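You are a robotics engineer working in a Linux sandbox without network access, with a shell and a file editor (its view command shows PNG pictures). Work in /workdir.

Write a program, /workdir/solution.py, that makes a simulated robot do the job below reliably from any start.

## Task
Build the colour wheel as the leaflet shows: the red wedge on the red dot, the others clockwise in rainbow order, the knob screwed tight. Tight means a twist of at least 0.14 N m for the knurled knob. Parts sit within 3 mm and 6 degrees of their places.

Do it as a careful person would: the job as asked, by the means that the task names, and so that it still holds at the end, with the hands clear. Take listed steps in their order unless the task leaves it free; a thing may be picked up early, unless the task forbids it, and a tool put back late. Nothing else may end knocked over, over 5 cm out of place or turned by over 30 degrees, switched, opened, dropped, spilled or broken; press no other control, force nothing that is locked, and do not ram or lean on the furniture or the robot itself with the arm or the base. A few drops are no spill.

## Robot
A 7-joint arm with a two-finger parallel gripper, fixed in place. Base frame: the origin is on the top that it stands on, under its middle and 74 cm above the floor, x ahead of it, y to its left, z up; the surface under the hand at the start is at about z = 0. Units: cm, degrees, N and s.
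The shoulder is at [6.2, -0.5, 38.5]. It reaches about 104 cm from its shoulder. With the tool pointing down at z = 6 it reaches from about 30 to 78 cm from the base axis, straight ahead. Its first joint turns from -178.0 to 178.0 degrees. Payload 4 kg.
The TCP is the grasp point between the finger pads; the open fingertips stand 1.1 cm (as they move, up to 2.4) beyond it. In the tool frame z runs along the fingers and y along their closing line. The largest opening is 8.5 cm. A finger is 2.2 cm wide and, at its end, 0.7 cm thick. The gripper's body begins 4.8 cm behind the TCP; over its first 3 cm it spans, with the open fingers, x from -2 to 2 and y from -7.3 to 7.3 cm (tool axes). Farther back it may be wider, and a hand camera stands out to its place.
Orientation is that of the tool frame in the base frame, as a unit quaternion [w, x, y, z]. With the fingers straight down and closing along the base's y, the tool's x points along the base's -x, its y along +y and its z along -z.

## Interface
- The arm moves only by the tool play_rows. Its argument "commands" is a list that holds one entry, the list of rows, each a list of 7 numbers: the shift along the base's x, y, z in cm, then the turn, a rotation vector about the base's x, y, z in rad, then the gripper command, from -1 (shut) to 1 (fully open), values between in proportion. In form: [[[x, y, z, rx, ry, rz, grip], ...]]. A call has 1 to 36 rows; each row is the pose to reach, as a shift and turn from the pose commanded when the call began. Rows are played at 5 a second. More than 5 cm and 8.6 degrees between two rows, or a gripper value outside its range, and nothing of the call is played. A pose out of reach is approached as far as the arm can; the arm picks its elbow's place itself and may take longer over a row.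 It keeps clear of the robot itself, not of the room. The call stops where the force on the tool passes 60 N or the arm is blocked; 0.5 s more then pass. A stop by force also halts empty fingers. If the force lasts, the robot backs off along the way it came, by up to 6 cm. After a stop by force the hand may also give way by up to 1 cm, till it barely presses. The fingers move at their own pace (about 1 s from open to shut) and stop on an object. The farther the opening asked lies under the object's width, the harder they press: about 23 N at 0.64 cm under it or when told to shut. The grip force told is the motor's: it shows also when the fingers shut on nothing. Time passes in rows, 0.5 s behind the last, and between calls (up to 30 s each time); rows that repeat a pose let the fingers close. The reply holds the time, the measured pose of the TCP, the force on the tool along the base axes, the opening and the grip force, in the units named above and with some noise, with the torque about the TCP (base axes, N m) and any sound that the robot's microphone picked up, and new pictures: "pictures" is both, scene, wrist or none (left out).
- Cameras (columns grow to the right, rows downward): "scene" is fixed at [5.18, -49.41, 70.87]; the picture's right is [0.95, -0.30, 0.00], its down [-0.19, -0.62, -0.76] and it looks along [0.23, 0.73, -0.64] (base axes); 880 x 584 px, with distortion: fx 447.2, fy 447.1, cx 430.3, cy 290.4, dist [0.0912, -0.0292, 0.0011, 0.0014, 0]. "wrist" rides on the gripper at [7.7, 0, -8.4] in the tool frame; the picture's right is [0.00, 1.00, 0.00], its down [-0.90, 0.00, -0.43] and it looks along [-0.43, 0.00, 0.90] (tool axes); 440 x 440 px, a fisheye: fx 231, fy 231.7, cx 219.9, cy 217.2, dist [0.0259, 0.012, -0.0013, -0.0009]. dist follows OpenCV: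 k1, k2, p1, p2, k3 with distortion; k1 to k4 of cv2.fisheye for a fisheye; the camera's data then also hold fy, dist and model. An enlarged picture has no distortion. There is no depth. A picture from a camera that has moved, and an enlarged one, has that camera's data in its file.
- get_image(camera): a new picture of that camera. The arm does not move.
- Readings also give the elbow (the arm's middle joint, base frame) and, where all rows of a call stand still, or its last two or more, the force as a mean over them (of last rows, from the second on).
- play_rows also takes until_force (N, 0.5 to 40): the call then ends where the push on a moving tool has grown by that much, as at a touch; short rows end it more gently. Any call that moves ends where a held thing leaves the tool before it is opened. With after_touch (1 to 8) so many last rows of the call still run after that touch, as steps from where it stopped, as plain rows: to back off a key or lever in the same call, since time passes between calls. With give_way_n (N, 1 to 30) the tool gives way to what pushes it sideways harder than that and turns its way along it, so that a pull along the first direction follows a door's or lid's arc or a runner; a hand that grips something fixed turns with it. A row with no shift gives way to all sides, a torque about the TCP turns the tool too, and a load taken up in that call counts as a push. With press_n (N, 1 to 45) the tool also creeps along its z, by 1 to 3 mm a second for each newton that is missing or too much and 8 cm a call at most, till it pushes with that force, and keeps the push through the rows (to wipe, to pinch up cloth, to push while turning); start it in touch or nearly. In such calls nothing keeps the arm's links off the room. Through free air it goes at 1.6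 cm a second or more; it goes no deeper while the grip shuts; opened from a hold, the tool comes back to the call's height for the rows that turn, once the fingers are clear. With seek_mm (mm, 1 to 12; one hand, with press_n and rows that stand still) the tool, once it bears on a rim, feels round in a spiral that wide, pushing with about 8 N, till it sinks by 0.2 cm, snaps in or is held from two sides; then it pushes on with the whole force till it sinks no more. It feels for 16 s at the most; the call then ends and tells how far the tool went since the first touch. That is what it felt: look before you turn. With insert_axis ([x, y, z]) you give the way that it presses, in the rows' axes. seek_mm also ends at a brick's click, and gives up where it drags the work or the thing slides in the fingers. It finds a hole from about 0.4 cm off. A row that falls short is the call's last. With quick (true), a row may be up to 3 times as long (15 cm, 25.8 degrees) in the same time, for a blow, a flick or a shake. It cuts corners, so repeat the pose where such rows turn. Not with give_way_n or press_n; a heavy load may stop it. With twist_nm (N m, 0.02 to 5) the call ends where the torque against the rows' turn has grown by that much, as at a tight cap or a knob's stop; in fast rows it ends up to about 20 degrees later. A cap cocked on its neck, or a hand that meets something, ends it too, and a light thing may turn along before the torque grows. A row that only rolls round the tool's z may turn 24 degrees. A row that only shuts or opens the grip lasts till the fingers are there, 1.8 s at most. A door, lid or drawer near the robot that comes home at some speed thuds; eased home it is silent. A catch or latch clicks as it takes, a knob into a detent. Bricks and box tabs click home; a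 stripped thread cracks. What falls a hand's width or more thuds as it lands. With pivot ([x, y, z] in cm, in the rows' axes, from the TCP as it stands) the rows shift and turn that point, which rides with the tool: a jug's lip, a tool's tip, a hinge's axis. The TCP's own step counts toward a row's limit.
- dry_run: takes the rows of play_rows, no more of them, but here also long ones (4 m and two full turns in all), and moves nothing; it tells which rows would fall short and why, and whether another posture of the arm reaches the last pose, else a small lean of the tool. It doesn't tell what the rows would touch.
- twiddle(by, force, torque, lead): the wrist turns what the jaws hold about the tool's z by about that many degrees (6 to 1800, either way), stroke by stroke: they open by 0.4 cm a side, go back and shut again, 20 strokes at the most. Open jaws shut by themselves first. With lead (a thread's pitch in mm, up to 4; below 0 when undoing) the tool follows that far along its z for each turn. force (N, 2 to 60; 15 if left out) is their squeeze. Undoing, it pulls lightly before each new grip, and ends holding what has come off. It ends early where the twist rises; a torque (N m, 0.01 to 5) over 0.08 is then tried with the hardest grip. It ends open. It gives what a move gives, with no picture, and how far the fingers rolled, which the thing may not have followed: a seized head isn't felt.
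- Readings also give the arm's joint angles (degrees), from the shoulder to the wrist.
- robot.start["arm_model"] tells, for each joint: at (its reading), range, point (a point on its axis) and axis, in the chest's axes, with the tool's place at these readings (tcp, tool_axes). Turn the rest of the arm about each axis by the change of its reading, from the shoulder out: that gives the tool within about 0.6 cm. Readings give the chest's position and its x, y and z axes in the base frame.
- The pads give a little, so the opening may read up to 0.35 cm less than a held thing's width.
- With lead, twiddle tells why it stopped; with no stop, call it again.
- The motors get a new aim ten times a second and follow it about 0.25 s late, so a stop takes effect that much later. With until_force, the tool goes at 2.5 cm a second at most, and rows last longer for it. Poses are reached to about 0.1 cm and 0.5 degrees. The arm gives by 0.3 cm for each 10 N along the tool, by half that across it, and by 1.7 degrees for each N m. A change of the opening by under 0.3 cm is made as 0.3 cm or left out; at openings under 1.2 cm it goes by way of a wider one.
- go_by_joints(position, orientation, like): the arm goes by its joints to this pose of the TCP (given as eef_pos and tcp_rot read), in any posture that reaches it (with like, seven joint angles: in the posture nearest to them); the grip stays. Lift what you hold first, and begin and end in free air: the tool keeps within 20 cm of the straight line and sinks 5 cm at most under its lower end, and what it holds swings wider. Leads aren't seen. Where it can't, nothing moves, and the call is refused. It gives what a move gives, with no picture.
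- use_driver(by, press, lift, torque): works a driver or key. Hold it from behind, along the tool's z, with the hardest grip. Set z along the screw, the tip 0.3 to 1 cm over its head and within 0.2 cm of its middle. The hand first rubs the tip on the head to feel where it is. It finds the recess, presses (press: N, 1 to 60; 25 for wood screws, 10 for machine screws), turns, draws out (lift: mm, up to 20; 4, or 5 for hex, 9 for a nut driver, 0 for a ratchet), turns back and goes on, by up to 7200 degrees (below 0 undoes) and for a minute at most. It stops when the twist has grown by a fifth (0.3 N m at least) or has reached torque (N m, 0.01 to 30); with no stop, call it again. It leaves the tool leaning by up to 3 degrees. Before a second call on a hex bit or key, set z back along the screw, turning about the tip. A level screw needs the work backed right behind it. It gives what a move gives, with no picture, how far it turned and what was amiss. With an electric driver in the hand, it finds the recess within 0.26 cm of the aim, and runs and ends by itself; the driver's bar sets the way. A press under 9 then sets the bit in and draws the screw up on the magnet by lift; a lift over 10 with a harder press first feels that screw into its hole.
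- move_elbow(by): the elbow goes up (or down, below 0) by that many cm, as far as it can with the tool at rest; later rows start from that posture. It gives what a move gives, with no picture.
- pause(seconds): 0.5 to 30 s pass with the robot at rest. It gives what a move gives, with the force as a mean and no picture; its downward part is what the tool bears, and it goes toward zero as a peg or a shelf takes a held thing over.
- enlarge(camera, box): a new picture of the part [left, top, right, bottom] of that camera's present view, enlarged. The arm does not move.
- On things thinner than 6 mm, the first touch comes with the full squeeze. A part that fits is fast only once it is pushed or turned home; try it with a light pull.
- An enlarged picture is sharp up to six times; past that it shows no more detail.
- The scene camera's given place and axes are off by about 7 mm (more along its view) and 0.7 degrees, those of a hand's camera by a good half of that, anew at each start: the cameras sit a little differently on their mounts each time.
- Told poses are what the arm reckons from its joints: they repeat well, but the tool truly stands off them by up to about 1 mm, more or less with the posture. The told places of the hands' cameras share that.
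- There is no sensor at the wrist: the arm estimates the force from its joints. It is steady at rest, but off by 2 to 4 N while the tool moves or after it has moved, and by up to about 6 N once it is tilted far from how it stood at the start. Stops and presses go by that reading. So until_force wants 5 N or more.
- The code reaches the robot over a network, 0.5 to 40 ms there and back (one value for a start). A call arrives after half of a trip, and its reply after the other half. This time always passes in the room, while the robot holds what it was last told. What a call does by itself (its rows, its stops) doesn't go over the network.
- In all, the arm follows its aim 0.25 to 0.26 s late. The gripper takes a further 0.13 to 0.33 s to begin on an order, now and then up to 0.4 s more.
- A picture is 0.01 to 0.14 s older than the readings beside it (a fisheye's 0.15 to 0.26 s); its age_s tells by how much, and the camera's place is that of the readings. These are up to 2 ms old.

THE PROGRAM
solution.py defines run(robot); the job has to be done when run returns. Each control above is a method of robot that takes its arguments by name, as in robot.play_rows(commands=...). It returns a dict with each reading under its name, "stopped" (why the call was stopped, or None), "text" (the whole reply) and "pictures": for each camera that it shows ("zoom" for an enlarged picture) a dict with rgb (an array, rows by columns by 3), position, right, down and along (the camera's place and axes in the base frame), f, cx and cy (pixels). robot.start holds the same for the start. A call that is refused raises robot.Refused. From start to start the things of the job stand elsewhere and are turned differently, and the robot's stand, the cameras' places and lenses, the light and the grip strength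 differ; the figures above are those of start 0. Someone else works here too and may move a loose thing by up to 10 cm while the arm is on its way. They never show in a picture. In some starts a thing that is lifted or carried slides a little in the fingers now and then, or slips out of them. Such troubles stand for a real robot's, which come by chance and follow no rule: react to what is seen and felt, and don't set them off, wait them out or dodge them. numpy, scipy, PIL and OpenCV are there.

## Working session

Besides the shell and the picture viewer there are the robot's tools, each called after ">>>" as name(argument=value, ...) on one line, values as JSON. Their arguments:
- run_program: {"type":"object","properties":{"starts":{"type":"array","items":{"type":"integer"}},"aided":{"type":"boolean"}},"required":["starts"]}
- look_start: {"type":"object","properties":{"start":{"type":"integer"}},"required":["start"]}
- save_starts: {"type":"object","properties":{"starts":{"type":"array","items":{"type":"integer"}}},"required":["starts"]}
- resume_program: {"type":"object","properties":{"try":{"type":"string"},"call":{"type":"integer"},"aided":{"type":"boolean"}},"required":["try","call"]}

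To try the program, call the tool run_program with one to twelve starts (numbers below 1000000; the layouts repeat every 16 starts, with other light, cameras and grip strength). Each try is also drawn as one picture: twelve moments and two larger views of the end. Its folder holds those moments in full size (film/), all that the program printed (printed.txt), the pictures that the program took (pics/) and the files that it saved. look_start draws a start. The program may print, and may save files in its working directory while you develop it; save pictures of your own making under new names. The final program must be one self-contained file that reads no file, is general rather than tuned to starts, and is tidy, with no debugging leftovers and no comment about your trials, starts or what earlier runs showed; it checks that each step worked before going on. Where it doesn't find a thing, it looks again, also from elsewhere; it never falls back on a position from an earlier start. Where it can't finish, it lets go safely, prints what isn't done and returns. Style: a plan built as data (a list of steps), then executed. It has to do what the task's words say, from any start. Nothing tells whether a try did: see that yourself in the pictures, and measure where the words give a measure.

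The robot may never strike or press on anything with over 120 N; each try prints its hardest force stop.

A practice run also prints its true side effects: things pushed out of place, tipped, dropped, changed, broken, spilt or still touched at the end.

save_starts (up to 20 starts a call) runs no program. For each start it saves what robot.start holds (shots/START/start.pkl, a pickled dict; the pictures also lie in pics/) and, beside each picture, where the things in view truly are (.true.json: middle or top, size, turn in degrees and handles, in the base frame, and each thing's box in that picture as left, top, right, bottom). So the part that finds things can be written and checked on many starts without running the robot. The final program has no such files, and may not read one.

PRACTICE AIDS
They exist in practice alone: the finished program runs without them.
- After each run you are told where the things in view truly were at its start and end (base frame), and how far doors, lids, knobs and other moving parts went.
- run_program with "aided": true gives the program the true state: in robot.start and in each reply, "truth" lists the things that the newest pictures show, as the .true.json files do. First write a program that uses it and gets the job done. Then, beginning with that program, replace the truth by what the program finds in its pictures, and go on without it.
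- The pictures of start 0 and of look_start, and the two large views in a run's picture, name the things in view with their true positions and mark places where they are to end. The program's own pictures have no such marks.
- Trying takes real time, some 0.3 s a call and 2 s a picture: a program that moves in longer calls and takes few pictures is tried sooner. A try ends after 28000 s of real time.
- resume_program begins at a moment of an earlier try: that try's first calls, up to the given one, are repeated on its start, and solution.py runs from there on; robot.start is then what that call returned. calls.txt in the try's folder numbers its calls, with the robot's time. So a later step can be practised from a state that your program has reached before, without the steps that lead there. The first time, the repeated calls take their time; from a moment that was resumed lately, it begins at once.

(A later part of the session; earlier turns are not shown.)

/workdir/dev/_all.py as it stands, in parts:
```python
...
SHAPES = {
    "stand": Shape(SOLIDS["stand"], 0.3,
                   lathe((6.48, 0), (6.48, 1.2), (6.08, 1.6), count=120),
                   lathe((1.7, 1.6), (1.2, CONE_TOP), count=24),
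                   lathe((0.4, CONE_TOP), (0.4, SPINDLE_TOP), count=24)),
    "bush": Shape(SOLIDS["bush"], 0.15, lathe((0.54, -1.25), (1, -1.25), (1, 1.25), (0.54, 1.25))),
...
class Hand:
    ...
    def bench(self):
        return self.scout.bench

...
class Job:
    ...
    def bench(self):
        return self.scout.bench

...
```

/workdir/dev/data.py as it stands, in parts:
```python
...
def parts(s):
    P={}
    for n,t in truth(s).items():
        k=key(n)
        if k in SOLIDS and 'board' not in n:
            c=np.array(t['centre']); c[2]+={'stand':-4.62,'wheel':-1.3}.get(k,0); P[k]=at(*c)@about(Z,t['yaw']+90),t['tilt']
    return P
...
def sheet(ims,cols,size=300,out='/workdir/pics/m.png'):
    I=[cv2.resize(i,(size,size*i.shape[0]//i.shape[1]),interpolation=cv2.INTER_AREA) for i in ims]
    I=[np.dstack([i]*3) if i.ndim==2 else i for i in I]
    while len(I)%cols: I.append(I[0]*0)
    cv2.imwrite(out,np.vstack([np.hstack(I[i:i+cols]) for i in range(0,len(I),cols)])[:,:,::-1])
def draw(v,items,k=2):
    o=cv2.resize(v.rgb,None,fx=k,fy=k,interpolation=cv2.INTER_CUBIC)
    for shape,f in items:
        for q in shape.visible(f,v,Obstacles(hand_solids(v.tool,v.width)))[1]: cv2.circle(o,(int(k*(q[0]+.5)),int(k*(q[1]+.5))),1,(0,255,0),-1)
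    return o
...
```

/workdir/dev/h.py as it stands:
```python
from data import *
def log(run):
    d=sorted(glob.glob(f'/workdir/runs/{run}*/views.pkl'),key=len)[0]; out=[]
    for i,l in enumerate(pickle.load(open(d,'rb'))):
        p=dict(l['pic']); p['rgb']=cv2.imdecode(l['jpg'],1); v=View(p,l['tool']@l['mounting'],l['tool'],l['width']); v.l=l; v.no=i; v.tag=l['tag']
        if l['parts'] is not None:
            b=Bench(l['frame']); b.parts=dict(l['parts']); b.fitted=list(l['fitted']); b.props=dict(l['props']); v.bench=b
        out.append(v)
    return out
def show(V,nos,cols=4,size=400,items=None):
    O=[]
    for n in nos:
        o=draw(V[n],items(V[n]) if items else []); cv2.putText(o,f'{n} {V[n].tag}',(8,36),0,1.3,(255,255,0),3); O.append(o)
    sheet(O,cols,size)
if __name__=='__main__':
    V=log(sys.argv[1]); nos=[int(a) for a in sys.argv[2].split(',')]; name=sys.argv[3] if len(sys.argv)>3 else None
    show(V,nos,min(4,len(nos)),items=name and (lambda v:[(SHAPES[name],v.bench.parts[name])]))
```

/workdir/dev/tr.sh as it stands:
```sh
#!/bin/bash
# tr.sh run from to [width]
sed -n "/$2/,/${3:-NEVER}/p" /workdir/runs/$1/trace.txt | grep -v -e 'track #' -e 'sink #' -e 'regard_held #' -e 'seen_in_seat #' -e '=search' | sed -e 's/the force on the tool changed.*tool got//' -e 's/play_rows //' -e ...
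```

>>> run_program(starts=[1,2,3,13,0,5,11,8], aided=true)

```text
start 1: the program ran to its end; ended at 957 s after 409 calls; force stops 0; side effects: none; picture: runs/020_start1/film.png
truly, at the start (base frame, cm): spindle stand middle [37.2, 35.7, 4.6], turned -134.0 degrees; brass bush middle [-2.8, 23.0, 1.3], turned 22.0 degrees; pocket wheel middle [11.2, 35.9, 2.5], turned 50.0 degrees; red wedge middle [68.7, 36.4, 2.2], turned 8.0 degrees; orange wedge middle [51.9, 29.7, 2.2], turned -34.0 degrees; yellow wedge middle [57.0, 43.2, 2.2], turned -53.0 degrees; green wedge middle [57.9, 20.0, 2.2], turned 178.0 degrees; teal wedge middle [69.8, 43.3, 2.2], turned -4.0 degrees; blue wedge middle [68.7, 27.4, 2.2], turned -9.0 degrees; purple wedge middle [61.2, 31.9, 2.2], turned 3.0 degrees; knurled knob middle [15.2, 23.1, 2.2], turned 0.0 degrees; wheel board middle [11.2, 31.9, 0.6], turned 0.0 degrees; colour wheel leaflet middle [35.2, 58.5, 13.3], turned 0.0 degrees
truly, at the end (base frame, cm): spindle stand middle [37.2, 35.7, 4.6], turned -134.0 degrees; pocket wheel middle [37.2, 35.7, 6.8], turned 0.0 degrees; red wedge middle [37.2, 40.9, 6.9], turned 1.0 degrees; orange wedge middle [41.2, 38.9, 6.9], turned -51.0 degrees; yellow wedge middle [42.3, 34.6, 6.9], turned -102.0 degrees; green wedge middle [39.5, 31.1, 6.9], turned -154.0 degrees; teal wedge middle [35.0, 31.0, 6.9], turned 155.0 degrees; blue wedge middle [32.2, 34.5, 6.9], turned 103.0 degrees; purple wedge middle [33.1, 38.9, 6.9], turned 52.0 degrees; knurled knob middle [37.2, 35.7, 9.2], turned -58.0 degrees; colour wheel leaflet middle [35.2, 58.5, 13.3], turned 0.0 degrees; wedge board middle [61.2, 32.0, 0.6], turned 0.0 degrees; wheel board middle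 [11.2, 31.9, 0.6], turned 0.0 degrees
The colour wheel is built and its knob is tight.

start 2: the program ran to its end; ended at 1350 s after 582 calls; force stops 0; side effects: none; picture: runs/020_start2/film.png
truly, at the start (base frame, cm): spindle stand middle [32.6, -36.9, 4.6], turned -80.0 degrees; brass bush middle [16.8, -6.3, 1.3], turned 0.0 degrees; pocket wheel middle [38.9, -15.5, 2.5], turned 95.0 degrees; red wedge middle [36.4, -68.7, 2.2], turned -82.0 degrees; orange wedge middle [27.2, -49.2, 2.1], turned -32.0 degrees; yellow wedge middle [46.2, -70.6, 1.8], turned -121.0 degrees; green wedge middle [18.0, -50.4, 1.9], turned 41.0 degrees; teal wedge middle [41.9, -49.0, 2.0], turned 30.0 degrees; blue wedge middle [27.4, -68.7, 2.2], turned -99.0 degrees; purple wedge middle [27.9, -59.3, 2.2], turned -20.0 degrees; knurled knob middle [26.4, -11.9, 2.2], turned 137.0 degrees; wedge board middle [32.0, -61.2, 0.6], turned -90.0 degrees
truly, at the end (base frame, cm): spindle stand middle [32.6, -36.9, 4.6], turned -80.0 degrees; pocket wheel middle [32.7, -36.9, 6.8], turned 28.0 degrees; red wedge middle [30.3, -32.4, 6.9], turned 28.0 degrees; orange wedge middle [34.7, -32.2, 6.9], turned -22.0 degrees; yellow wedge middle [37.6, -35.5, 6.9], turned -74.0 degrees; green wedge middle [36.8, -39.9, 6.9], turned -125.0 degrees; teal wedge middle [32.9, -42.0, 6.9], turned -177.0 degrees; blue wedge middle [28.7, -40.3, 6.9], turned 131.0 degrees; purple wedge middle [27.6, -36.0, 6.9], turned 80.0 degrees; knurled knob middle [32.6, -36.9, 9.2], turned 77.0 degrees; colour wheel leaflet middle [58.5, -35.2, 13.3], turned -90.0 degrees; wedge board middle [32.0, -61.2, 0.6], turned -90.0 degrees; wheel board middle [31.9, -11.2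, 0.6], turned -90.0 degrees
Could not put the yellow wedge in its pocket yet: the fingers closed badly at the yellow
Could not put the teal wedge in its pocket yet: the teal sits too badly in the fingers to be fitted
Could not put the purple wedge in its pocket yet: the purple slipped out of the fingers
Could not put the purple wedge in its pocket yet: the purple slipped out of the fingers
The colour wheel is built and its knob is tight.

start 3: the program ran to its end; ended at 990 s after 411 calls; force stops 0; side effects: none; picture: runs/020_start3/film.png
truly, at the start (base frame, cm): spindle stand middle [28.0, -34.2, 4.6], turned 82.0 degrees; brass bush middle [14.9, -3.5, 1.3], turned 3.0 degrees; pocket wheel middle [36.9, -8.7, 2.5], turned 92.0 degrees; red wedge middle [36.4, -68.7, 2.2], turned -82.0 degrees; orange wedge middle [24.4, -61.1, 2.2], turned -165.0 degrees; yellow wedge middle [44.7, -68.7, 2.2], turned 87.0 degrees; green wedge middle [16.6, -51.3, 1.0], turned 79.0 degrees; teal wedge middle [36.4, -53.7, 2.2], turned -80.0 degrees; blue wedge middle [27.4, -68.7, 2.2], turned -99.0 degrees; purple wedge middle [31.9, -61.2, 2.2], turned -87.0 degrees; knurled knob middle [22.9, -19.4, 2.2], turned -4.0 degrees; wedge board middle [32.0, -61.2, 0.6], turned -90.0 degrees
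truly, at the end (base frame, cm): spindle stand middle [28.0, -34.2, 4.6], turned 82.0 degrees; pocket wheel middle [28.0, -34.2, 6.8], turned 29.0 degrees; red wedge middle [25.6, -29.7, 6.9], turned 29.0 degrees; orange wedge middle [30.0, -29.5, 6.9], turned -23.0 degrees; yellow wedge middle [33.0, -32.8, 6.9], turned -73.0 degrees; green wedge middle [32.2, -37.2, 6.9], turned -126.0 degrees; teal wedge middle [28.3, -39.4, 6.9], turned -177.0 degrees; blue wedge middle [24.1, -37.6, 6.9], turned 132.0 degrees; purple wedge middle [22.9, -33.3, 6.9], turned 80.0 degrees; knurled knob middle [28.0, -34.2, 9.2], turned -32.0 degrees; wheel board middle [32.6, -10.3, 0.6], turned -92.0 degrees; colour wheel leaflet middle [58.0, -37.7, 13.3], turned -92.0 degrees; wedge board middle [32.0, -61.2, 0.6], turned -90.0 degrees
The colour wheel is built and its knob is tight.

start 13: the program ran to its end; ended at 1277 s after 535 calls; force stops 0; side effects: none; picture: runs/020_start13/film.png
truly, at the start (base frame, cm): spindle stand middle [32.1, 49.5, 4.6], turned 89.0 degrees; brass bush middle [19.0, 80.4, 2.5], turned -81.0 degrees; pocket wheel middle [35.9, 73.8, 2.5], turned -40.0 degrees; red wedge middle [36.5, 16.3, 2.2], turned -82.0 degrees; orange wedge middle [18.1, 33.0, 1.8], turned 91.0 degrees; yellow wedge middle [44.2, 23.1, 2.2], turned 157.0 degrees; green wedge middle [28.0, 34.8, 2.2], turned -69.0 degrees; teal wedge middle [41.4, 33.1, 2.2], turned -135.0 degrees; blue wedge middle [27.5, 16.3, 2.2], turned -99.0 degrees; purple wedge middle [32.0, 23.8, 2.2], turned -87.0 degrees; knurled knob middle [17.1, 67.3, 1.6], turned -90.0 degrees; colour wheel leaflet middle [58.2, 51.7, 13.3], turned -91.0 degrees; wedge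 board middle [32.0, 23.8, 0.6], turned -90.0 degrees; wheel board middle [31.9, 73.8, 0.6], turned -90.0 degrees
truly, at the end (base frame, cm): spindle stand middle [32.1, 49.6, 4.6], turned 89.0 degrees; pocket wheel middle [32.2, 49.6, 6.8], turned -30.0 degrees; red wedge middle [34.7, 54.2, 6.9], turned -29.0 degrees; orange wedge middle [37.2, 50.4, 6.9], turned -81.0 degrees; yellow wedge middle [35.9, 46.2, 6.9], turned -133.0 degrees; green wedge middle [31.8, 44.5, 6.9], turned 176.0 degrees; teal wedge middle [27.9, 46.7, 6.9], turned 125.0 degrees; blue wedge middle [27.2, 51.1, 6.9], turned 74.0 degrees; purple wedge middle [30.2, 54.4, 6.9], turned 23.0 degrees; knurled knob middle [32.1, 49.6, 9.2], turned -134.0 degrees; colour wheel leaflet middle [58.2, 51.7, 13.3], turned -91.0 degrees; wheel board middle [31.9, 73.8, 0.6], turned -90.0 degrees; wedge board middle [32.0, 23.8, 0.6], turned -90.0 degrees
Could not put the bush on the spindle yet: the bush slipped out of the fingers
Could not put the bush on the spindle yet: go_by_joints was refused: it found no way there; nothing moved
Could not put the green wedge in its pocket yet: the fingers closed badly at the green
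Could not put the blue wedge in its pocket yet: the blue is not seen in its seat
Could not put the purple wedge in its pocket yet: the wheel is no longer where it was
Could not put the knob on the spindle yet: the wheel is no longer where it was
The colour wheel is built and its knob is tight.

start 0: the program ran to its end; ended at 1636 s after 702 calls; force stops 0; side effects: none; picture: runs/020_start0/film.png
truly, at the start (base frame, cm): spindle stand middle [49.0, 17.3, 4.6], turned -54.0 degrees; brass bush middle [72.3, 43.6, 1.3], turned 49.0 degrees; pocket wheel middle [73.3, 24.3, 2.5], turned -84.0 degrees; red wedge middle [37.6, -16.4, 2.2], turned -132.0 degrees; orange wedge middle [45.8, -4.1, 2.2], turned -131.0 degrees; yellow wedge middle [45.0, -20.5, 1.7], turned 44.0 degrees; green wedge middle [38.3, 5.9, 1.9], turned 170.0 degrees; teal wedge middle [39.6, -25.9, 1.7], turned 116.0 degrees; blue wedge middle [27.4, -11.4, 2.2], turned -144.0 degrees; purple wedge middle [35.9, -9.3, 2.2], turned -132.0 degrees; knurled knob middle [56.5, 28.8, 2.2], turned 142.0 degrees; wheel board middle [70.4, 27.0, 0.6], turned -134.0 degrees
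truly, at the end (base frame, cm): spindle stand middle [48.5, 17.4, 4.6], turned -55.0 degrees; pocket wheel middle [48.5, 17.5, 6.8], turned -155.0 degrees; red wedge middle [50.7, 12.8, 6.9], turned -154.0 degrees; orange wedge middle [46.2, 12.9, 6.9], turned 155.0 degrees; yellow wedge middle [43.5, 16.3, 6.9], turned 102.0 degrees; green wedge middle [44.5, 20.7, 6.9], turned 51.0 degrees; teal wedge middle [48.5, 22.6, 6.9], turned 1.0 degrees; blue wedge middle [52.5, 20.7, 6.9], turned -51.0 degrees; purple wedge middle [53.5, 16.3, 6.9], turned -103.0 degrees; knurled knob middle [48.5, 17.4, 9.2], turned 113.0 degrees; wheel board middle [70.4, 27.0, 0.6], turned -134.0 degrees; wedge board middle [35.9, -9.3, 0.6], turned -135.0 degrees; colour wheel leaflet middle [72.4, -9.6, 13.3], turned -137.0 degrees
Could not put the red wedge in its pocket yet: a move fell short: the held thing left the tool; the commanded pose is now the measured one
While clearing the hand: the red slipped out of the fingers
Could not put the red wedge in its pocket yet: a move fell short: the held thing left the tool; the commanded pose is now the measured one
While clearing the hand: the red slipped out of the fingers
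Could not put the red wedge in its pocket yet: the red slipped out of the fingers
Could not put the red wedge in its pocket yet: the fingers closed badly at the red
Could not put the red wedge in its pocket yet: the red slipped out of the fingers
Could not put the orange wedge in its pocket yet: a move fell short: out of reach
Could not put the teal wedge in its pocket yet: the wheel is no longer where it was
Could not put the blue wedge in its pocket yet: a move fell short: the held thing left the tool; the commanded pose is now the measured one
While clearing the hand: the blue slipped out of the fingers
Could not put the purple wedge in its pocket yet: the wheel is no longer where it was
Could not check the wedges yet: not in its pocket at first: green
Could not put the knob on the spindle yet: the knob is no longer where it was
The colour wheel is built and its knob is tight.

start 5: the program ran to its end; ended at 1394 s after 602 calls; force stops 0; side effects: none; picture: runs/020_start5/film.png
truly, at the start (base frame, cm): spindle stand middle [47.4, 17.0, 4.6], turned 104.0 degrees; brass bush middle [64.1, 41.6, 1.0], turned 44.0 degrees; pocket wheel middle [72.7, 21.5, 2.5], turned 48.0 degrees; red wedge middle [34.3, -18.9, 2.2], turned -9.0 degrees; orange wedge middle [43.5, 0.4, 1.9], turned -51.0 degrees; yellow wedge middle [40.1, -25.8, 1.8], turned 147.0 degrees; green wedge middle [29.8, 0.3, 2.2], turned -123.0 degrees; teal wedge middle [50.1, -5.2, 1.8], turned -65.0 degrees; blue wedge middle [27.4, -11.4, 2.2], turned -144.0 degrees; purple wedge middle [35.9, -9.3, 2.2], turned -132.0 degrees; knurled knob middle [62.1, 33.2, 2.2], turned -58.0 degrees; wedge board middle [35.9, -9.3, 0.6], turned -135.0 degrees; rag tub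 middle [24.8, -31.7, 3.5], turned -135.0 degrees; polishing cloth middle [20.8, -32.9, 3.4], its own corners [[27.7, -23.7, 0.5], [25.3, -33.8, 0.5], [21.2, -42.8, -3.2], [15.9, -25.5, 1.0]], 18% lying open
truly, at the end (base frame, cm): spindle stand middle [47.5, 17.0, 4.6], turned 103.0 degrees; pocket wheel middle [47.5, 17.0, 6.8], turned 121.0 degrees; red wedge middle [43.0, 14.4, 6.9], turned 120.0 degrees; orange wedge middle [42.7, 18.8, 6.9], turned 69.0 degrees; yellow wedge middle [45.9, 21.9, 6.9], turned 18.0 degrees; green wedge middle [50.3, 21.3, 6.9], turned -34.0 degrees; teal wedge middle [52.5, 17.4, 6.9], turned -85.0 degrees; blue wedge middle [51.1, 13.3, 6.9], turned -136.0 degrees; purple wedge middle [46.7, 11.9, 6.9], turned 173.0 degrees; knurled knob middle [47.5, 17.0, 9.2], turned -86.0 degrees; wheel board middle [72.4, 27.3, 0.6], turned -138.0 degrees; wedge board middle [35.9, -9.3, 0.6], turned -135.0 degrees; colour wheel leaflet middle [74.7, -7.1, 13.3], turned -133.0 degrees
Could not put the yellow wedge in its pocket yet: the yellow slipped out of the fingers
Could not put the yellow wedge in its pocket yet: the yellow slipped out of the fingers
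Could not put the purple wedge in its pocket yet: the purple sits too badly in the fingers to be fitted
The colour wheel is built and its knob is tight.

start 11: the program ran to its end; ended at 980 s after 414 calls; force stops 0; side effects: none; picture: runs/020_start11/film.png
truly, at the start (base frame, cm): spindle stand middle [21.4, 44.3, 4.6], turned 165.0 degrees; brass bush middle [17.6, 80.7, 1.3], turned 144.0 degrees; pocket wheel middle [36.4, 62.9, 2.5], turned 94.0 degrees; red wedge middle [35.7, 10.5, 2.2], turned -48.0 degrees; orange wedge middle [31.7, 30.3, 2.2], turned 121.0 degrees; yellow wedge middle [40.8, 18.8, 2.2], turned -86.0 degrees; green wedge middle [21.4, 19.7, 2.2], turned 88.0 degrees; teal wedge middle [39.5, 27.7, 2.2], turned -81.0 degrees; blue wedge middle [27.5, 11.3, 2.2], turned -99.0 degrees; purple wedge middle [32.0, 21.8, 2.2], turned -140.0 degrees; knurled knob middle [17.9, 64.2, 1.5], turned -57.0 degrees; wedge board middle [32.0, 18.8, 0.6], turned -90.0 degrees
truly, at the end (base frame, cm): spindle stand middle [21.4, 44.3, 4.6], turned 165.0 degrees; pocket wheel middle [21.4, 44.4, 6.8], turned 152.0 degrees; red wedge middle [19.0, 39.8, 6.9], turned 152.0 degrees; orange wedge middle [16.3, 43.5, 6.9], turned 101.0 degrees; yellow wedge middle [17.5, 47.8, 6.9], turned 49.0 degrees; green wedge middle [21.6, 49.5, 6.9], turned -3.0 degrees; teal wedge middle [25.5, 47.5, 6.9], turned -54.0 degrees; blue wedge middle [26.4, 43.0, 6.9], turned -105.0 degrees; purple wedge middle [23.3, 39.6, 6.9], turned -157.0 degrees; knurled knob middle [21.4, 44.3, 9.2], turned -45.0 degrees; wheel board middle [31.9, 68.8, 0.6], turned -90.0 degrees; wedge board middle [32.0, 18.8, 0.6], turned -90.0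 degrees; colour wheel leaflet middle [58.5, 44.8, 13.3], turned -90.0 degrees
Could not put the purple wedge in its pocket yet: the purple is not seen in its seat
The colour wheel is built and its knob is tight.

start 8: the program ran to its end; ended at 1066 s after 445 calls; force stops 0; side effects: none; picture: runs/020_start8/film.png
truly, at the start (base frame, cm): spindle stand middle [44.5, -33.8, 4.6], turned 79.0 degrees; brass bush middle [79.1, -18.3, 1.3], turned -96.0 degrees; pocket wheel middle [73.0, -34.8, 2.5], turned -6.0 degrees; red wedge middle [11.3, -36.4, 2.2], turned -172.0 degrees; orange wedge middle [28.8, -21.3, 2.2], turned -37.0 degrees; yellow wedge middle [10.7, -46.4, 1.8], turned 99.0 degrees; green wedge middle [18.7, -20.8, 2.2], turned -3.0 degrees; teal wedge middle [18.7, -44.4, 2.2], turned -77.0 degrees; blue wedge middle [11.3, -27.4, 2.2], turned 171.0 degrees; purple wedge middle [18.8, -31.9, 2.2], turned -177.0 degrees; knurled knob middle [61.8, -20.2, 2.2], turned 175.0 degrees
truly, at the end (base frame, cm): spindle stand middle [44.5, -33.8, 4.6], turned 79.0 degrees; pocket wheel middle [44.5, -33.8, 6.8], turned 28.0 degrees; red wedge middle [42.1, -29.3, 6.9], turned 29.0 degrees; orange wedge middle [46.6, -29.1, 6.9], turned -23.0 degrees; yellow wedge middle [49.5, -32.4, 6.9], turned -74.0 degrees; green wedge middle [48.7, -36.9, 6.9], turned -126.0 degrees; teal wedge middle [44.7, -38.9, 6.9], turned -177.0 degrees; blue wedge middle [40.6, -37.2, 6.9], turned 131.0 degrees; purple wedge middle [39.4, -32.8, 6.9], turned 79.0 degrees; knurled knob middle [44.5, -33.8, 9.2], turned 173.0 degrees; colour wheel leaflet middle [44.8, -58.5, 13.3], turned -180.0 degrees; wheel board middle [68.7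, -31.9, 0.6], turned -179.0 degrees; wedge board middle [18.8, -32.0, 0.6], turned -180.0 degrees
Could not put the yellow wedge in its pocket yet: the yellow sits too badly in the fingers to be fitted
The colour wheel is built and its knob is tight.
```

```bash
cd /workdir/dev; ./tr.sh 020_start0 'STEP put the red' 'STEP put the yellow' 190 | grep -v -e overlook -e 'examine #' | head -120
```

```text
   193  STEP put the red wedge in its pocket #91
   201   =identify red v[25, 26] m0.69 [ 37.55 -16.34   2.29] t0.2 y-41.9 err[-0.05  0.06  0.09] T0 dy0.1 
   201  =choose_grasp red goals1 z6.9 c1.7+3.4 w5.33 o7.1 pitch7 roll0 tilt7 q[ -0.  34.  30. 128. -35.  20. -10.] 
   201  pick #95 red
   208   =track [ 37.53 -16.29   2.27] t0.2 y-41.9 err[-0.07  0.11  0.07] T0 dy0.1 
   224  =pick w5.32 
   228  #107 go_by_joints {} -> the held thing left the tool; the commanded pose is now the measured one | p [48.86  2.56 14.08] F [-1.3, -0.1, 0.0] w 2.64 q [ 19.  39.  15. 110.  -4.  31. -
   228  recover #107 
   228   set_down #107 red
   229    !! the red slipped out of the fingers
   229  STEP put the red wedge in its pocket #108
   237   =identify wheel v[28, 29] m0.70 [48.99 17.31  5.52] t0.0 y-62.0 err[-0.01  0.01  0.02] T0 dy0.0 
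   237   =track [48.99 17.31  5.52] t0.0 y-62.0 err[-0.01  0.01  0.02] T0 dy0.0 
   237  =seen_in_seat False err[ 1.81 10.17  4.93] T90 dy-85.0 
   244  =identify red v[30, 31] m0.32 [48.9   2.59  1.69] t23.9 y8.8 err[-0.7  -0.01 -0.31] T90 dy-14.2 
   244  =identify red v[30, 31] m0.00 [52.6  14.91  2.29] t22.1 y-12.8 err[ 3.   12.31  0.29] T90 dy-35.8 
   244  =identify red v[30, 31] m0.00 [50.48 12.08  2.99] t7.0 y-68.0 err[0.88 9.48 0.99] T90 dy-91.0 
   244  =identify orange v[30, 31] m0.59 [45.76 -4.04  2.28] t3.7 y-40.6 err[-0.04  0.06  0.08] T0 dy0.4 
   244  =identify green v[30, 31] m0.65 [38.25  5.95  1.84] t25.0 y-95.0 err[-0.05  0.05 -0.06] T26 dy5.0 
   258   =identify red v[32, 33] m0.15 [48.96  2.3   1.87] t21.9 y-96.9 err[-0.64 -0.3  -0.13] T90 dy-119.9 
   258   =identify red v[32, 33] m0.58 [49.63  2.55  2.15] t89.9 y-67.5 err[ 0.03 -0.05  0.15] T90 dy-90.5 
   258  =choose_grasp red goals1 z6.9 none 
   258  =choose_grasp red goals12 z1.0 none 
   258  =choose_grasp red goals12 z2.0 c0.1+0.4 w2.0 o3.8 pitch90 roll0 tilt26 q[ 31.  39.   0. 112.  41.  41.  47.] 
   258  pick #121 red
   271   =track [49.61  2.61  2.1 ] t89.9 y-67.5 err[0.01 0.01 0.1 ] T90 dy-90.5 
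   288  =pick w2.0 
   288  set_down #132 red
   293   #134 go_by_joints {} -> the held thing left the tool; the commanded pose is now the measured one | p [57.84  2.12 31.18] F [-2.4, -1.4, -0.4] w 0.0 q [ 12.  18.   4. 112.  23.  24. 
   293   !! a move fell short: the held thing left the tool; the commanded pose is now the measured one
   293  recover #134 
   293   set_down #134 red
   293    !! the red slipped out of the fingers
   293  STEP put the red wedge in its pocket #134
   301   =identify wheel v[35, 36] m0.68 [48.96 17.31  5.53] t0.1 y-61.7 err[-0.04  0.01  0.03] T0 dy0.3 
   301   =track [48.96 17.31  5.53] t0.1 y-61.7 err[-0.04  0.01  0.03] T0 dy0.3 
   301  =seen_in_seat False err[-18.2    3.77   5.92] T0 dy-0.7 
   308  =identify red v[37, 38] m0.62 [69.46  8.98  1.18] t0.9 y-60.6 err[-0.14 -0.02  0.18] T0 dy0.4 
   308  =identify red v[37, 38] m0.00 [51.74 17.02  1.  ] t0.0 y0.0 err[-17.86   8.02   0.  ] T0 dy61.0 
   308  =identify red v[37, 38] m0.00 [50.51 12.01  3.06] t6.5 y-67.4 err[-19.09   3.01   2.06] T0 dy-6.4 
   308  =identify orange v[37, 38] m0.58 [45.75 -4.06  2.54] t4.1 y-40.2 err[-0.05  0.04  0.34] T0 dy0.8 
   308  =identify green v[37, 38] m0.60 [38.26  5.89  1.95] t27.1 y-93.2 err[-0.04 -0.01  0.05] T26 dy6.8 
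   320   =identify red v[39, 40] m0.72 [69.52  9.03  1.09] t0.1 y-60.9 err[-0.08  0.03  0.09] T0 dy0.1 
   320  =choose_grasp red goals1 z6.9 c1.7+1.7 w5.33 o7.1 pitch7 roll0 tilt7 q[ 11.  54.   0.  71.   7.  51. 130.] 
   320  pick #147 red
   331   =track [69.62  8.99  1.05] t0.1 y-60.8 err[ 0.02 -0.01  0.05] T0 dy0.2 
   346   #158 {} -> stopped in row 10: the held thing left the tool; the commanded pose is now the measured one | p [68.38  9.01  9.39] F [0.1, -1.9, -0.3] w 1.72 q [ 11.  59.   0.  70.   6.
   346  =pick w1.72 
   348  recover #159 
   348  STEP put the red wedge in its pocket #159
   356   =identify wheel v[42, 43] m0.68 [49.   17.22  5.5 ] t0.1 y-61.9 err[ 0.01 -0.08 -0.  ] T0 dy0.1 
   356   =track [49.   17.23  5.5 ] t0.2 y-61.9 err[ 0.01 -0.08  0.  ] T0 dy0.1 
   356  =seen_in_seat False err[-16.07   2.68   5.9 ] T0 dy-4.9 
   362  =identify red v[44, 45] m0.66 [67.46  9.99  1.04] t0.8 y-57.6 err[-0.04 -0.01  0.04] T0 dy-0.6 
   362  =identify red v[44, 45] m0.00 [52.31 11.95  2.44] t2.9 y6.5 err[-15.19   1.95   1.44] T0 dy63.5 
   362  =identify orange v[44, 45] m0.61 [45.65 -4.11  2.3 ] t2.1 y-40.3 err[-0.15 -0.01  0.1 ] T0 dy0.7 
   362  =identify green v[44, 45] m0.55 [38.3   6.04  2.3 ] t21.3 y-96.9 err[-0.    0.14  0.4 ] T26 dy3.1 
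   362  =identify knob v[44, 45] m0.67 [56.45 28.82  2.26] t0.7 y1.4 err[-0.05  0.02  0.06] T0 dy0.0 
   362  =identify knob v[44, 45] m0.37 [46.11 -1.95  1.54] t61.0 y-14.1 err[-10.39 -30.75  -0.66] T0 dy0.0 
   362  =identify knob v[44, 45] m0.50 [44.   22.88  1.09] t99.7 y-105.2 err[-12.5   -5.92  -1.11] T0 dy0.0 
   381   =identify red v[46, 47] m0.70 [67.48  9.98  1.09] t0.1 y-57.4 err[-0.02 -0.02  0.09] T0 dy-0.4 
   381  =choose_grasp red goals1 z6.9 c1.7+0.9 w5.33 o7.1 pitch7 roll0 tilt7 q[14. 58.  0. 60.  8. 62. 79.] 
   381  pick #172 red
   390   =track [67.54  9.96  1.07] t0.0 y-57.5 err[ 0.04 -0.04  0.07] T0 dy-0.5 
   409   !! the fingers closed badly at the red
   409  recover #184 
   409  STEP put the red wedge in its pocket #184
   416   =identify wheel v[49, 50] m0.68 [49.   17.27  5.54] t0.1 y-61.8 err[-0.   -0.03  0.04] T0 dy0.2 
   416   =track [49.   17.27  5.54] t0.1 y-61.8 err[-0.   -0.03  0.04] T0 dy0.2 
   416  =seen_in_seat False err[-11.57  -0.27   5.93] T0 dy-5.8 
   425  =identify red v[51, 52] m0.67 [62.88 13.06  1.22] t3.8 y-56.3 err[-0.12  0.06  0.22] T0 dy-0.3 
   425  =identify red v[51, 52] m0.00 [50.52 13.2   2.5 ] t0.0 y0.0 err[-12.48   0.2    1.5 ] T0 dy56.0 
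   434   =identify red v[53, 54] m0.72 [62.96 12.97  1.08] t0.1 y-56.4 err[-0.04 -0.03  0.08] T0 dy-0.4 
   434  =choose_grasp red goals1 z6.9 c0.0+0.4 w4.3 o6.1 pitch0 roll0 tilt0 q[13. 52.  0. 74.  0. 54. 21.] 
   434  pick #197 red
   439   =track [62.92 12.96  1.05] t0.4 y-56.5 err[-0.08 -0.04  0.05] T0 dy-0.5 
   454   #208 {} -> stopped in row 7: the held thing left the tool; the commanded pose is now the measured one | p [62.92 12.98  8.09] F [0.0, 0.4, -0.6] w 3.0 q [13. 58.  1. 75. -1. 47. 22.
   454  =pick w3.0 
   456  recover #209 
   456  STEP put the red wedge in its pocket #209
   463   =identify wheel v[56, 57] m0.69 [48.98 17.31  5.51] t0.1 y-61.9 err[-0.02  0.02  0.01] T0 dy0.1 
   463   =track [48.98 17.31  5.52] t0.1 y-61.9 err[-0.02  0.02  0.02] T0 dy0.1 
   463  =seen_in_seat False err[-11.59  -0.33   5.92] T0 dy-4.9 
   470  =identify red v[58, 59] m0.55 [62.98 13.2   1.45] t3.4 y-56.7 err[-0.02  0.1   0.45] T0 dy0.3 
   470  =identify red v[58, 59] m0.00 [47.79 12.64  1.  ] t0.0 y0.0 err[-15.21  -0.46   0.  ] T0 dy57.0 
   470  =identify red v[58, 59] m0.00 [52.06 14.17  1.  ] t0.0 y0.0 err[-10.94   1.07   0.  ] T0 dy57.0 
   470  =identify orange v[58, 59] m0.59 [45.81 -4.    2.39] t1.3 y-40.7 err[0.01 0.1  0.19] T0 dy0.3 
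   470  =identify green v[58, 59] m0.58 [38.4   6.04  2.16] t23.4 y-95.9 err[0.1  0.14 0.26] T26 dy4.1 
   470  =identify knob v[58, 59] m0.33 [47.81 -1.41  2.84] t42.7 y7.1 err[ -8.69 -30.21   0.64] T0 dy0.0 
   470  =identify knob v[58, 59] m0.50 [36.4   7.45  2.91] t73.7 y38.8 err[-20.1  -21.35   0.71] T0 dy0.0 
   470  =identify knob v[58, 59] m0.48 [56.53 29.02  2.17] t2.7 y2.8 err[ 0.03  0.22 -0.03] T0 dy0.0 
   489   =identify red v[60, 61] m0.69 [62.94 13.1   1.12] t0.1 y-57.0 err[-0.06  0.    0.12] T0 dy0.0 
   489  =choose_grasp red goals1 z6.9 c0.0+0.1 w4.3 o6.1 pitch0 roll0 tilt0 q[13. 52.  0. 74. -0. 54. 20.] 
   489  pick #222 red
   493   =track [62.91 13.03  1.03] t0.4 y-57.0 err[-0.09 -0.07  0.03] T0 dy-0.0 
   509  =pick w4.28 
   511  =track [48.92 17.29  5.57] t0.2 y-61.9 err[-0.07 -0.01  0.07] T0 dy0.1 
   511   =refine steady m0.66 d[ 0.02  0.   -0.07] r[-0.24  0.27  0.13] 
   511  =regard_held [51.39 12.75 12.91] t0.5 y-61.9 err[-0.11 -0.05  0.11] T1 dy0.1 (3s)
   524   #242 {uf6} -> stopped in row 8:  | p [51.34 12.74  9.96] F [0.8, -0.6, 0.8] w 4.28 q [ 15.  46.  -0. 101.  -0.  33.  13.]  {}
   531   #243 {'press_n': 8, 'seek_mm': 4, 'insert_axis': [0, 0, -1]} -> stopped in row 2: it sank and bears again, or is held from two sides; the commanded pose is now the measured one | p 
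   531   t: 530.8
eef_pos: [51.19, 12.45, 9.3]
tcp_rot: [-0.021, 0.967, 0.256, 0.004]
wrist_force: [0.8, -0.7, -1.1]
mean force: [-0.78, -0.73, 6.87]
wrist_torque: [-0.02, 0.2, 0.0]
grip_width: 4.32
finger_force: 22.1
joint angles: [11.8, 46.9, -2.9, 102.5, -0.5, 30.2, 16.3]
elbow: [36.2, 5.71, 67.22]
joints allow a turn about the tool's z of: [250.0, -210.0]
the tool went since the first touch: [-0.18, -0.31, -0.61]
chest position: [-0.0, -0.02, 38.48]
chest axes: [[1.0, 0.0, 0.0], [0.0, 1.0, 0.0], [0.0, 0.0, 1.0]]
stopped in row 2: it sank and bears again, or is held from two sides; the commanded pos
   531  =sink True short[-0.14 -0.27  0.17] 
   536  =track [48.95 17.35  5.54] t0.1 y-60.0 err[-0.04 -0.05  0.04] T0 dy-0.0 
   536  =seen_in_seat True err[-0.07  0.09  0.03] T0 dy-0.0 
   536  STEP put the orange wedge in its pocket #247
```

View /workdir/runs/020_start0/film.png

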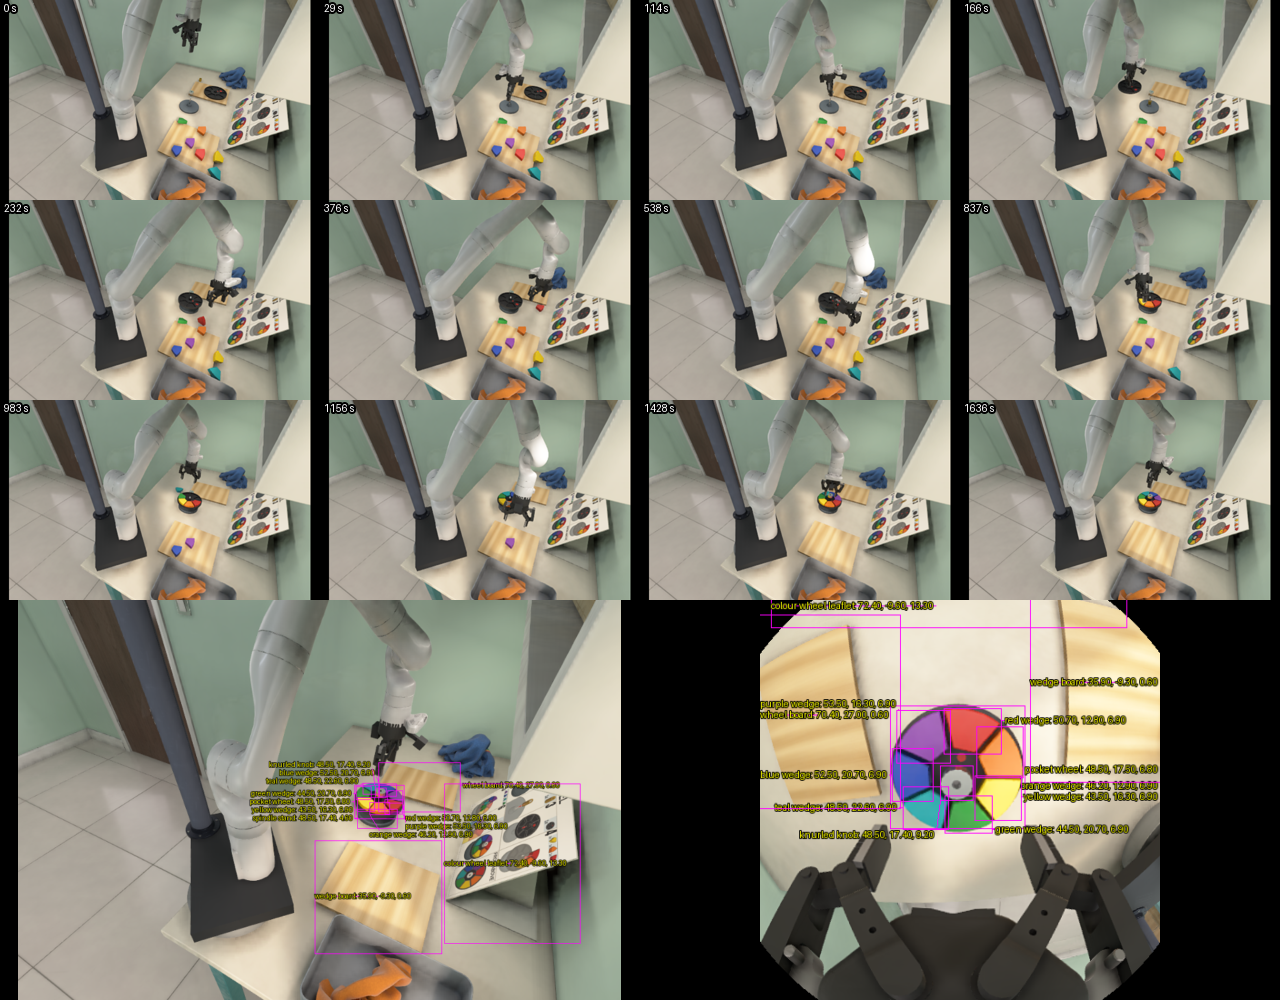

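```bash
cd /workdir/dev; for s in 0 2 13 5 11 8 1 3; do echo "== $s"; grep -e 'left the tool; the comm.*| p' -e choose_grasp -e 'steady' -e '=sink' ../runs/020_start$s/trace.txt | awk '/choose_grasp/{g=$3" "$6" "$7" "$9; next} /left the tool/{ $0=$0; sub(/the held thing left.*\| p/,""); print "SLIP",g,"|",substr($0,1,90); next} /steady/{ if ($4<"m0.45") print "  low",g,$0; next} /=sink False/{print "  ",g,$0}' | cut -c1-170; grep -c '=pick' ../runs/020_start$s/trace.txt; done
```

```text
== 0
SLIP red c1.7+3.4 w5.33 pitch7 |    228  #107 go_by_joints {} ->  [48.86  2.56 14.08] F [-1.3, -0.1, 0.0] w 2.64 q [ 19.  3
SLIP red c0.1+0.4 w2.0 pitch90 |    293   #134 go_by_joints {} ->  [57.84  2.12 31.18] F [-2.4, -1.4, -0.4] w 0.0 q [ 12.  
SLIP red c1.7+1.7 w5.33 pitch7 |    346   #158 play_rows {} -> stopped in row 10:  [68.38  9.01  9.39] F [0.1, -1.9, -0.3] 
SLIP red c0.0+0.4 w4.3 pitch0 |    454   #208 play_rows {} -> stopped in row 7:  [62.92 12.98  8.09] F [0.0, 0.4, -0.6] w 
   orange c0.0+1.0 w4.3 pitch0    599  =sink False short[-0.97 -0.03 -0.4 ] 
  low teal c5.6+5.3 w4.3 pitch36    938   =refine steady m0.32 d[ 0.08 -0.01 -0.01] r[-0.63  0.54  0.8 ] 
SLIP blue c1.4+5.0 w4.3 pitch14 |   1061  #495 go_by_joints {} ->  [47.08  5.05 14.57] F [0.5, -1.5, 0.1] w 1.52 q [  21.   
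18
== 2
   bush c3.1+7.1 w2.0 pitch28    129  =sink False short[-0.06 -0.1   5.02] 
  low green c0.0+1.3 w4.3 pitch0    597   =refine steady m0.40 d[ 0.17 -0.04  0.01] r[ 0.64 -0.29  0.09] 
  low teal c4.7+2.2 w4.3 pitch14    663   =refine steady m0.19 d[ 0.03 -0.08 -0.  ] r[-1.04 -0.2   1.1 ] 
SLIP purple c0.0+0.4 w4.3 pitch0 |    841   #408 play_rows {} -> stopped in row 6:  [ 27.84 -59.27   8.44] F [0.2, 0.9, 0.3] 
SLIP purple c0.0+0.8 w4.3 pitch0 |    905   #442 play_rows {} -> stopped in row 13:  [ 27.45 -59.21  12.59] F [-2.2, 0.6, -1.
15
== 13
SLIP bush c2.1+0.6 w2.0 pitch21 |    106   #42 play_rows {} -> stopped in row 14:  [19.04 76.47 12.64] F [-0.7, 1.4, -0.9] w
  low red c1.4+2.2 w4.3 pitch14    377   =refine steady m0.23 d[-0.07  0.02 -0.04] r[ 0.35 -0.39 -0.04] 
  low teal c0.7+2.3 w4.3 pitch7    660   =refine steady m0.15 d[ 0.19  0.04 -0.02] r[0.37 0.01 1.04] 
12
== 5
SLIP yellow c7.1+6.9 w4.3 pitch28 |    378   #173 play_rows {} -> stopped in row 10:  [ 39.1  -23.82  10.48] F [0.1, -1.4, 0.4
SLIP yellow c1.4+9.7 w4.3 pitch14 |    491   #229 play_rows {} -> stopped in row 16:  [ 40.06 -24.39  13.08] F [1.4, 0.6, -1.5
  low teal c0.8+0.6 w4.3 pitch7    789   =refine steady m0.19 d[ 0.13 -0.02 -0.01] r[ 0.74  0.14 -0.07] 
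  low purple c1.4+1.1 w4.3 pitch14    900   =refine steady m0.36 d[ 0.14 -0.03 -0.01] r[ 0.49 -0.32 -0.13] 
   purple c1.4+1.1 w4.3 pitch14    930  =sink False short[-0.68  0.72  0.7 ] 
  low purple c1.4+1.1 w4.3 pitch14    933   =refine steady m0.15 d[ 0.22  0.02 -0.  ] r[1.07 0.98 0.6 ] 
14
== 11
10
== 8
11
== 1
  low red c0.7+0.3 w4.3 pitch7    251   =refine steady m0.43 d[ 0.02 -0.02 -0.02] r[0.06 0.97 0.45] 
  low teal c1.4+0.4 w4.3 pitch14    464   =refine steady m0.41 d[-0.04 -0.   -0.02] r[-0.16  0.68  0.15] 
10
== 3
  low bush c4.7+4.5 w2.0 pitch36    108   =refine steady m0.28 d[ 0.03  0.03 -0.01] r[ 0.38  0.65 -0.27] 
10
```

```bash
cd /workdir/dev; for s in 0 13 11; do echo "== $s"; grep -B7 -e 'no longer where' -e '=seen_in_seat False.*T[0-9] ' ../runs/020_start$s/trace.txt | grep -A1 -e '=search' -e '!!' | grep -e '!!' -B1 -e 'seat False' | cut -c1-150; done
```

```text
== 0
   301   =search v[35, 36] m0.40 d[ 0.17  0.14 -0.34] r[-0.35  2.9  -0.27] 
   301  =seen_in_seat False err[-18.2    3.77   5.92] T0 dy-0.7 
--
   356   =search v[42, 43] m0.41 d[ 0.01  0.09 -0.71] r[ 3.04  3.81 -0.84] 
   356  =seen_in_seat False err[-16.07   2.68   5.9 ] T0 dy-4.9 
--
   416   =search v[49, 50] m0.38 d[-0.03  0.05 -0.75] r[-0.53 -2.67  0.69] 
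   416  =seen_in_seat False err[-11.57  -0.27   5.93] T0 dy-5.8 
--
   463   =search v[56, 57] m0.40 d[ 0.02 -0.05 -0.54] r[ 5.01 -5.36 -0.43] 
   463  =seen_in_seat False err[-11.59  -0.33   5.92] T0 dy-4.9 
--
   625   =search v[71, 72] m0.41 d[ 0.17 -0.   -0.97] r[-3.77  2.51 -2.34] 
   625  =seen_in_seat False err[-4.1  13.82  5.95] T0 dy26.8 
--
   941   =search v[103] m0.39 d[0.01 0.07 0.01] r[-0.14 -0.2   1.84] 
   941   !! the wheel is no longer where it was
--
   968   =search v[104, 105] m0.39 d[ 0.06  0.03 -0.62] r[-0.38  2.44 -0.4 ] 
   968  =seen_in_seat False err[ -1.17 -13.46   6.05] T0 dy28.6 
--
  1070   =search v[117, 118] m0.42 d[ 0.01 -0.11 -0.59] r[-2.88  3.34  0.03] 
  1070  =seen_in_seat False err[ 2.08 20.06  6.  ] T0 dy78.5 
--
  1206   =search v[132] m0.27 d[-0.43 -0.39  0.  ] r[-0.04 -0.01  0.54] 
  1206   !! the wheel is no longer where it was
--
  1218   =search v[135, 136] m0.56 d[ 0.01 -0.02  0.38] r[ 0.66 -0.89  1.11] 
  1218  =seen_in_seat False err[0.02 0.05 0.08] T0 dy-0.7 
--
  1266    =search v[147] m0.15 d[-0.47  0.26 -0.18] r[-0.02  0.08  0.01] 
  1266    !! the knob is no longer where it was
  1266   !! the knob is no longer where it was
--
  1273   =search v[148, 149] m0.14 d[ 0.02  0.06 -1.56] r[0.61 0.66 0.19] 
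  1273  =seen_in_seat False err[ -8.04 -11.31   7.71] T0 dy0.0 
== 13
   206   =search v[23, 24] m0.08 d[-0.04  0.03 -0.69] r[-0.13 -0.22 -0.01] 
   206  =seen_in_seat False err[22.07 -4.35  2.99] T0 dy0.0 
--
   556   =search v[60, 61] m0.43 d[ 0.01 -0.   -0.77] r[3.94 1.02 0.35] 
   556  =seen_in_seat False err[ 7.72 18.82  4.82] T0 dy-111.0 
--
   746   =search v[81] m0.70 d[0.04 0.37 0.14] r[-0.1   0.74 -4.73] 
   746  =seen_in_seat False err[-0.12 -0.44  0.04] T0 dy4.7 
--
   808   =search v[89] m0.18 d[ 0.41  0.2  -0.01] r[-0.04  0.11  0.11] 
   808   !! the wheel is no longer where it was
--
   869   =search v[97] m0.00 d[-0.2  0.   0. ] r[0. 0. 0.] 
   869   !! the wheel is no longer where it was
--
   914   =search v[100, 101] m0.18 d[-0.05 -0.08 -1.13] r[-0.62  1.4   0.29] 
   914  =seen_in_seat False err[18.11 -0.29  8.92] T0 dy0.0 
== 11
   602   =search v[68] m0.57 d[0.43 0.13 0.07] r[0.5  0.29 5.3 ] 
   602  =seen_in_seat False err[-0.33 -0.16  0.03] T0 dy-5.9 
```

```bash
cd /workdir/dev; for s in 0 2 13 5 11 8 1 3; do echo "== $s"; grep -B3 -A12 'seek_mm' ../runs/020_start$s/trace.txt | grep -e seek_mm -e '=sink' -e 'regard_held ' -e until_force | grep -B2 -A1 seek_mm | sed -e "s/play_rows //; s/{'press_n.*-1\]}/SEEK/; s/; the commanded pose is now the measured one//; s/the force on the tool.*| p//; s/ q \[.*//" | cut -c1-200; done; grep -h '=sink True' ../runs/020_start*/trace.txt | sed 's/.*short//' | tr -d '[]' | python3 -c "
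import sys,numpy as np
a=np.array([list(map(float,l.split())) for l in sys.stdin]); print(len(a)); print(np.sort(np.hypot(a[:,0],a[:,1])).round(2)); print(np.sort(a[:,2]))"
```

```text
== 0
   511  =regard_held [51.39 12.75 12.91] t0.5 y-61.9 err[-0.11 -0.05  0.11] T1 dy0.1 (3s)
   524   #242 {'until_force': 6} -> stopped in row 8:  [51.34 12.74  9.96] F [0.8, -0.6, 0.8] w 4.28
   531   #243 SEEK -> stopped in row 2: it sank and bears again, or is held from two sides | p [51.19 12.45  9.3 ] F [0.8, -0.7, -1.1] w 4.32
   569  =regard_held [47.09 12.59 12.93] t0.4 y-111.4 err[-0.11 -0.01  0.13] T0 dy-0.4 (4s)
   585   #273 {'until_force': 6} -> stopped in row 11:  [47.17 12.6   9.7 ] F [-0.7, -0.5, -0.8] w 4.28
   599   #274 SEEK ->  | p [46.22 12.62  8.78] F [2.4, -9.1, 9.1] w 4.32
   599  =sink False short[-0.97 -0.03 -0.4 ] 
--
  1175  =regard_held [53.38 15.93 12.83] t0.1 y-17.5 err[-0.02 -0.07  0.03] T0 dy0.5 (3s)
  1190   #562 {'until_force': 6} -> stopped in row 9:  [53.7  16.8   9.84] F [0.2, -0.9, 1.5] w 4.28
  1201   #563 SEEK -> stopped in row 2: it sank and bears again, or is held from two sides | p [53.78 16.7   9.01] F [0.4, -1.9, 2.3] w 4.32
  1201  =sink True short[ 0.13 -0.09 -0.01] 
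== 2
== 13
== 5
   900  =regard_held [47.17 11.92 13.  ] t0.2 y-98.6 err[-0.03  0.02  0.3 ] T0 dy-0.6 
   914   #453 {'until_force': 6} -> stopped in row 8:  [46.9  11.92  9.98] F [1.2, 0.4, 2.0] w 4.28
   930   #454 SEEK ->  | p [46.1  12.53  9.81] F [2.1, 0.4, 8.3] w 4.32
  1004  =regard_held [46.42 11.95 12.91] t0.2 y-100.7 err[-0.08  0.05  0.21] T1 dy-0.7 
  1016   #498 {'until_force': 6} -> stopped in row 10:  [47.01 11.74  9.93] F [0.0, -0.9, 1.6] w 4.28
  1024   #499 SEEK -> stopped in row 2: it sank and bears again, or is held from two sides | p [46.69 11.69  9.27] F [2.4, -0.3, 1.9] w 4.32
  1024  =sink True short[-0.26 -0.04  0.08] 
== 11
== 8
== 1
   125  =regard_held [37.41 35.5  13.04] t0.5 y-90.1 err[ 0.11 -0.1   0.04] T5 dy0.0 
   137   #59 {'until_force': 6} -> stopped in row 9:  [38.55 34.62 12.39] F [0.9, 1.5, 1.5] w 1.91
   149   #60 SEEK -> stopped in row 2: it sank and bears again, or is held from two sides | p [38.58 34.84  5.96] F [-0.7, 1.9, 2.7] w 1.91
== 3
80
[0.01 0.01 0.01 0.01 0.01 0.01 0.01 0.01 0.02 0.02 0.02 0.02 0.02 0.02
 0.02 0.03 0.03 0.03 0.03 0.03 0.04 0.04 0.04 0.04 0.04 0.04 0.04 0.04
 0.04 0.04 0.04 0.04 0.04 0.04 0.04 0.05 0.05 0.05 0.05 0.05 0.05 0.06
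 0.06 0.06 0.06 0.06 0.06 0.06 0.06 0.07 0.07 0.07 0.07 0.07 0.07 0.07
 0.07 0.08 0.08 0.08 0.08 0.09 0.09 0.09 0.09 0.1  0.1  0.1  0.11 0.11
 0.11 0.12 0.12 0.12 0.14 0.16 0.16 0.18 0.26 0.3 ]
[-0.13 -0.13 -0.12 -0.11 -0.09 -0.08 -0.08 -0.07 -0.05 -0.05 -0.05 -0.05
 -0.05 -0.05 -0.04 -0.04 -0.04 -0.03 -0.03 -0.03 -0.03 -0.03 -0.02 -0.02
 -0.02 -0.02 -0.02 -0.02 -0.02 -0.02 -0.01 -0.01 -0.01 -0.01 -0.01 -0.
 -0.   -0.   -0.   -0.   -0.    0.01  0.01  0.01  0.01  0.01  0.01  0.01
  0.01  0.01  0.02  0.02  0.02  0.03  0.03  0.03  0.03  0.03  0.04  0.04
  0.05  0.05  0.06  0.06  0.06  0.06  0.06  0.07  0.08  0.08  0.09  0.09
  0.1   0.12  0.12  0.13  0.15  0.16  0.17  0.17]
```

```bash
cd /workdir/dev; python3 - <<'E'
from h import *
A=log('020_start0'); B=log('020_start13'); C=log('020_start11')
V=[A[103],A[132],A[147],B[81],B[89],B[97],C[68],A[135]]
O=[]
for v in V:
    n='knob' if v is A[147] else 'wheel'
    o=draw(v,[(SHAPES[n],v.bench.parts[n])]); cv2.putText(o,f'{v.no} {v.tag}',(8,36),0,1.3,(255,255,0),3); O.append(o)
sheet(O,4,400)
E
```

```text
(no output)
```

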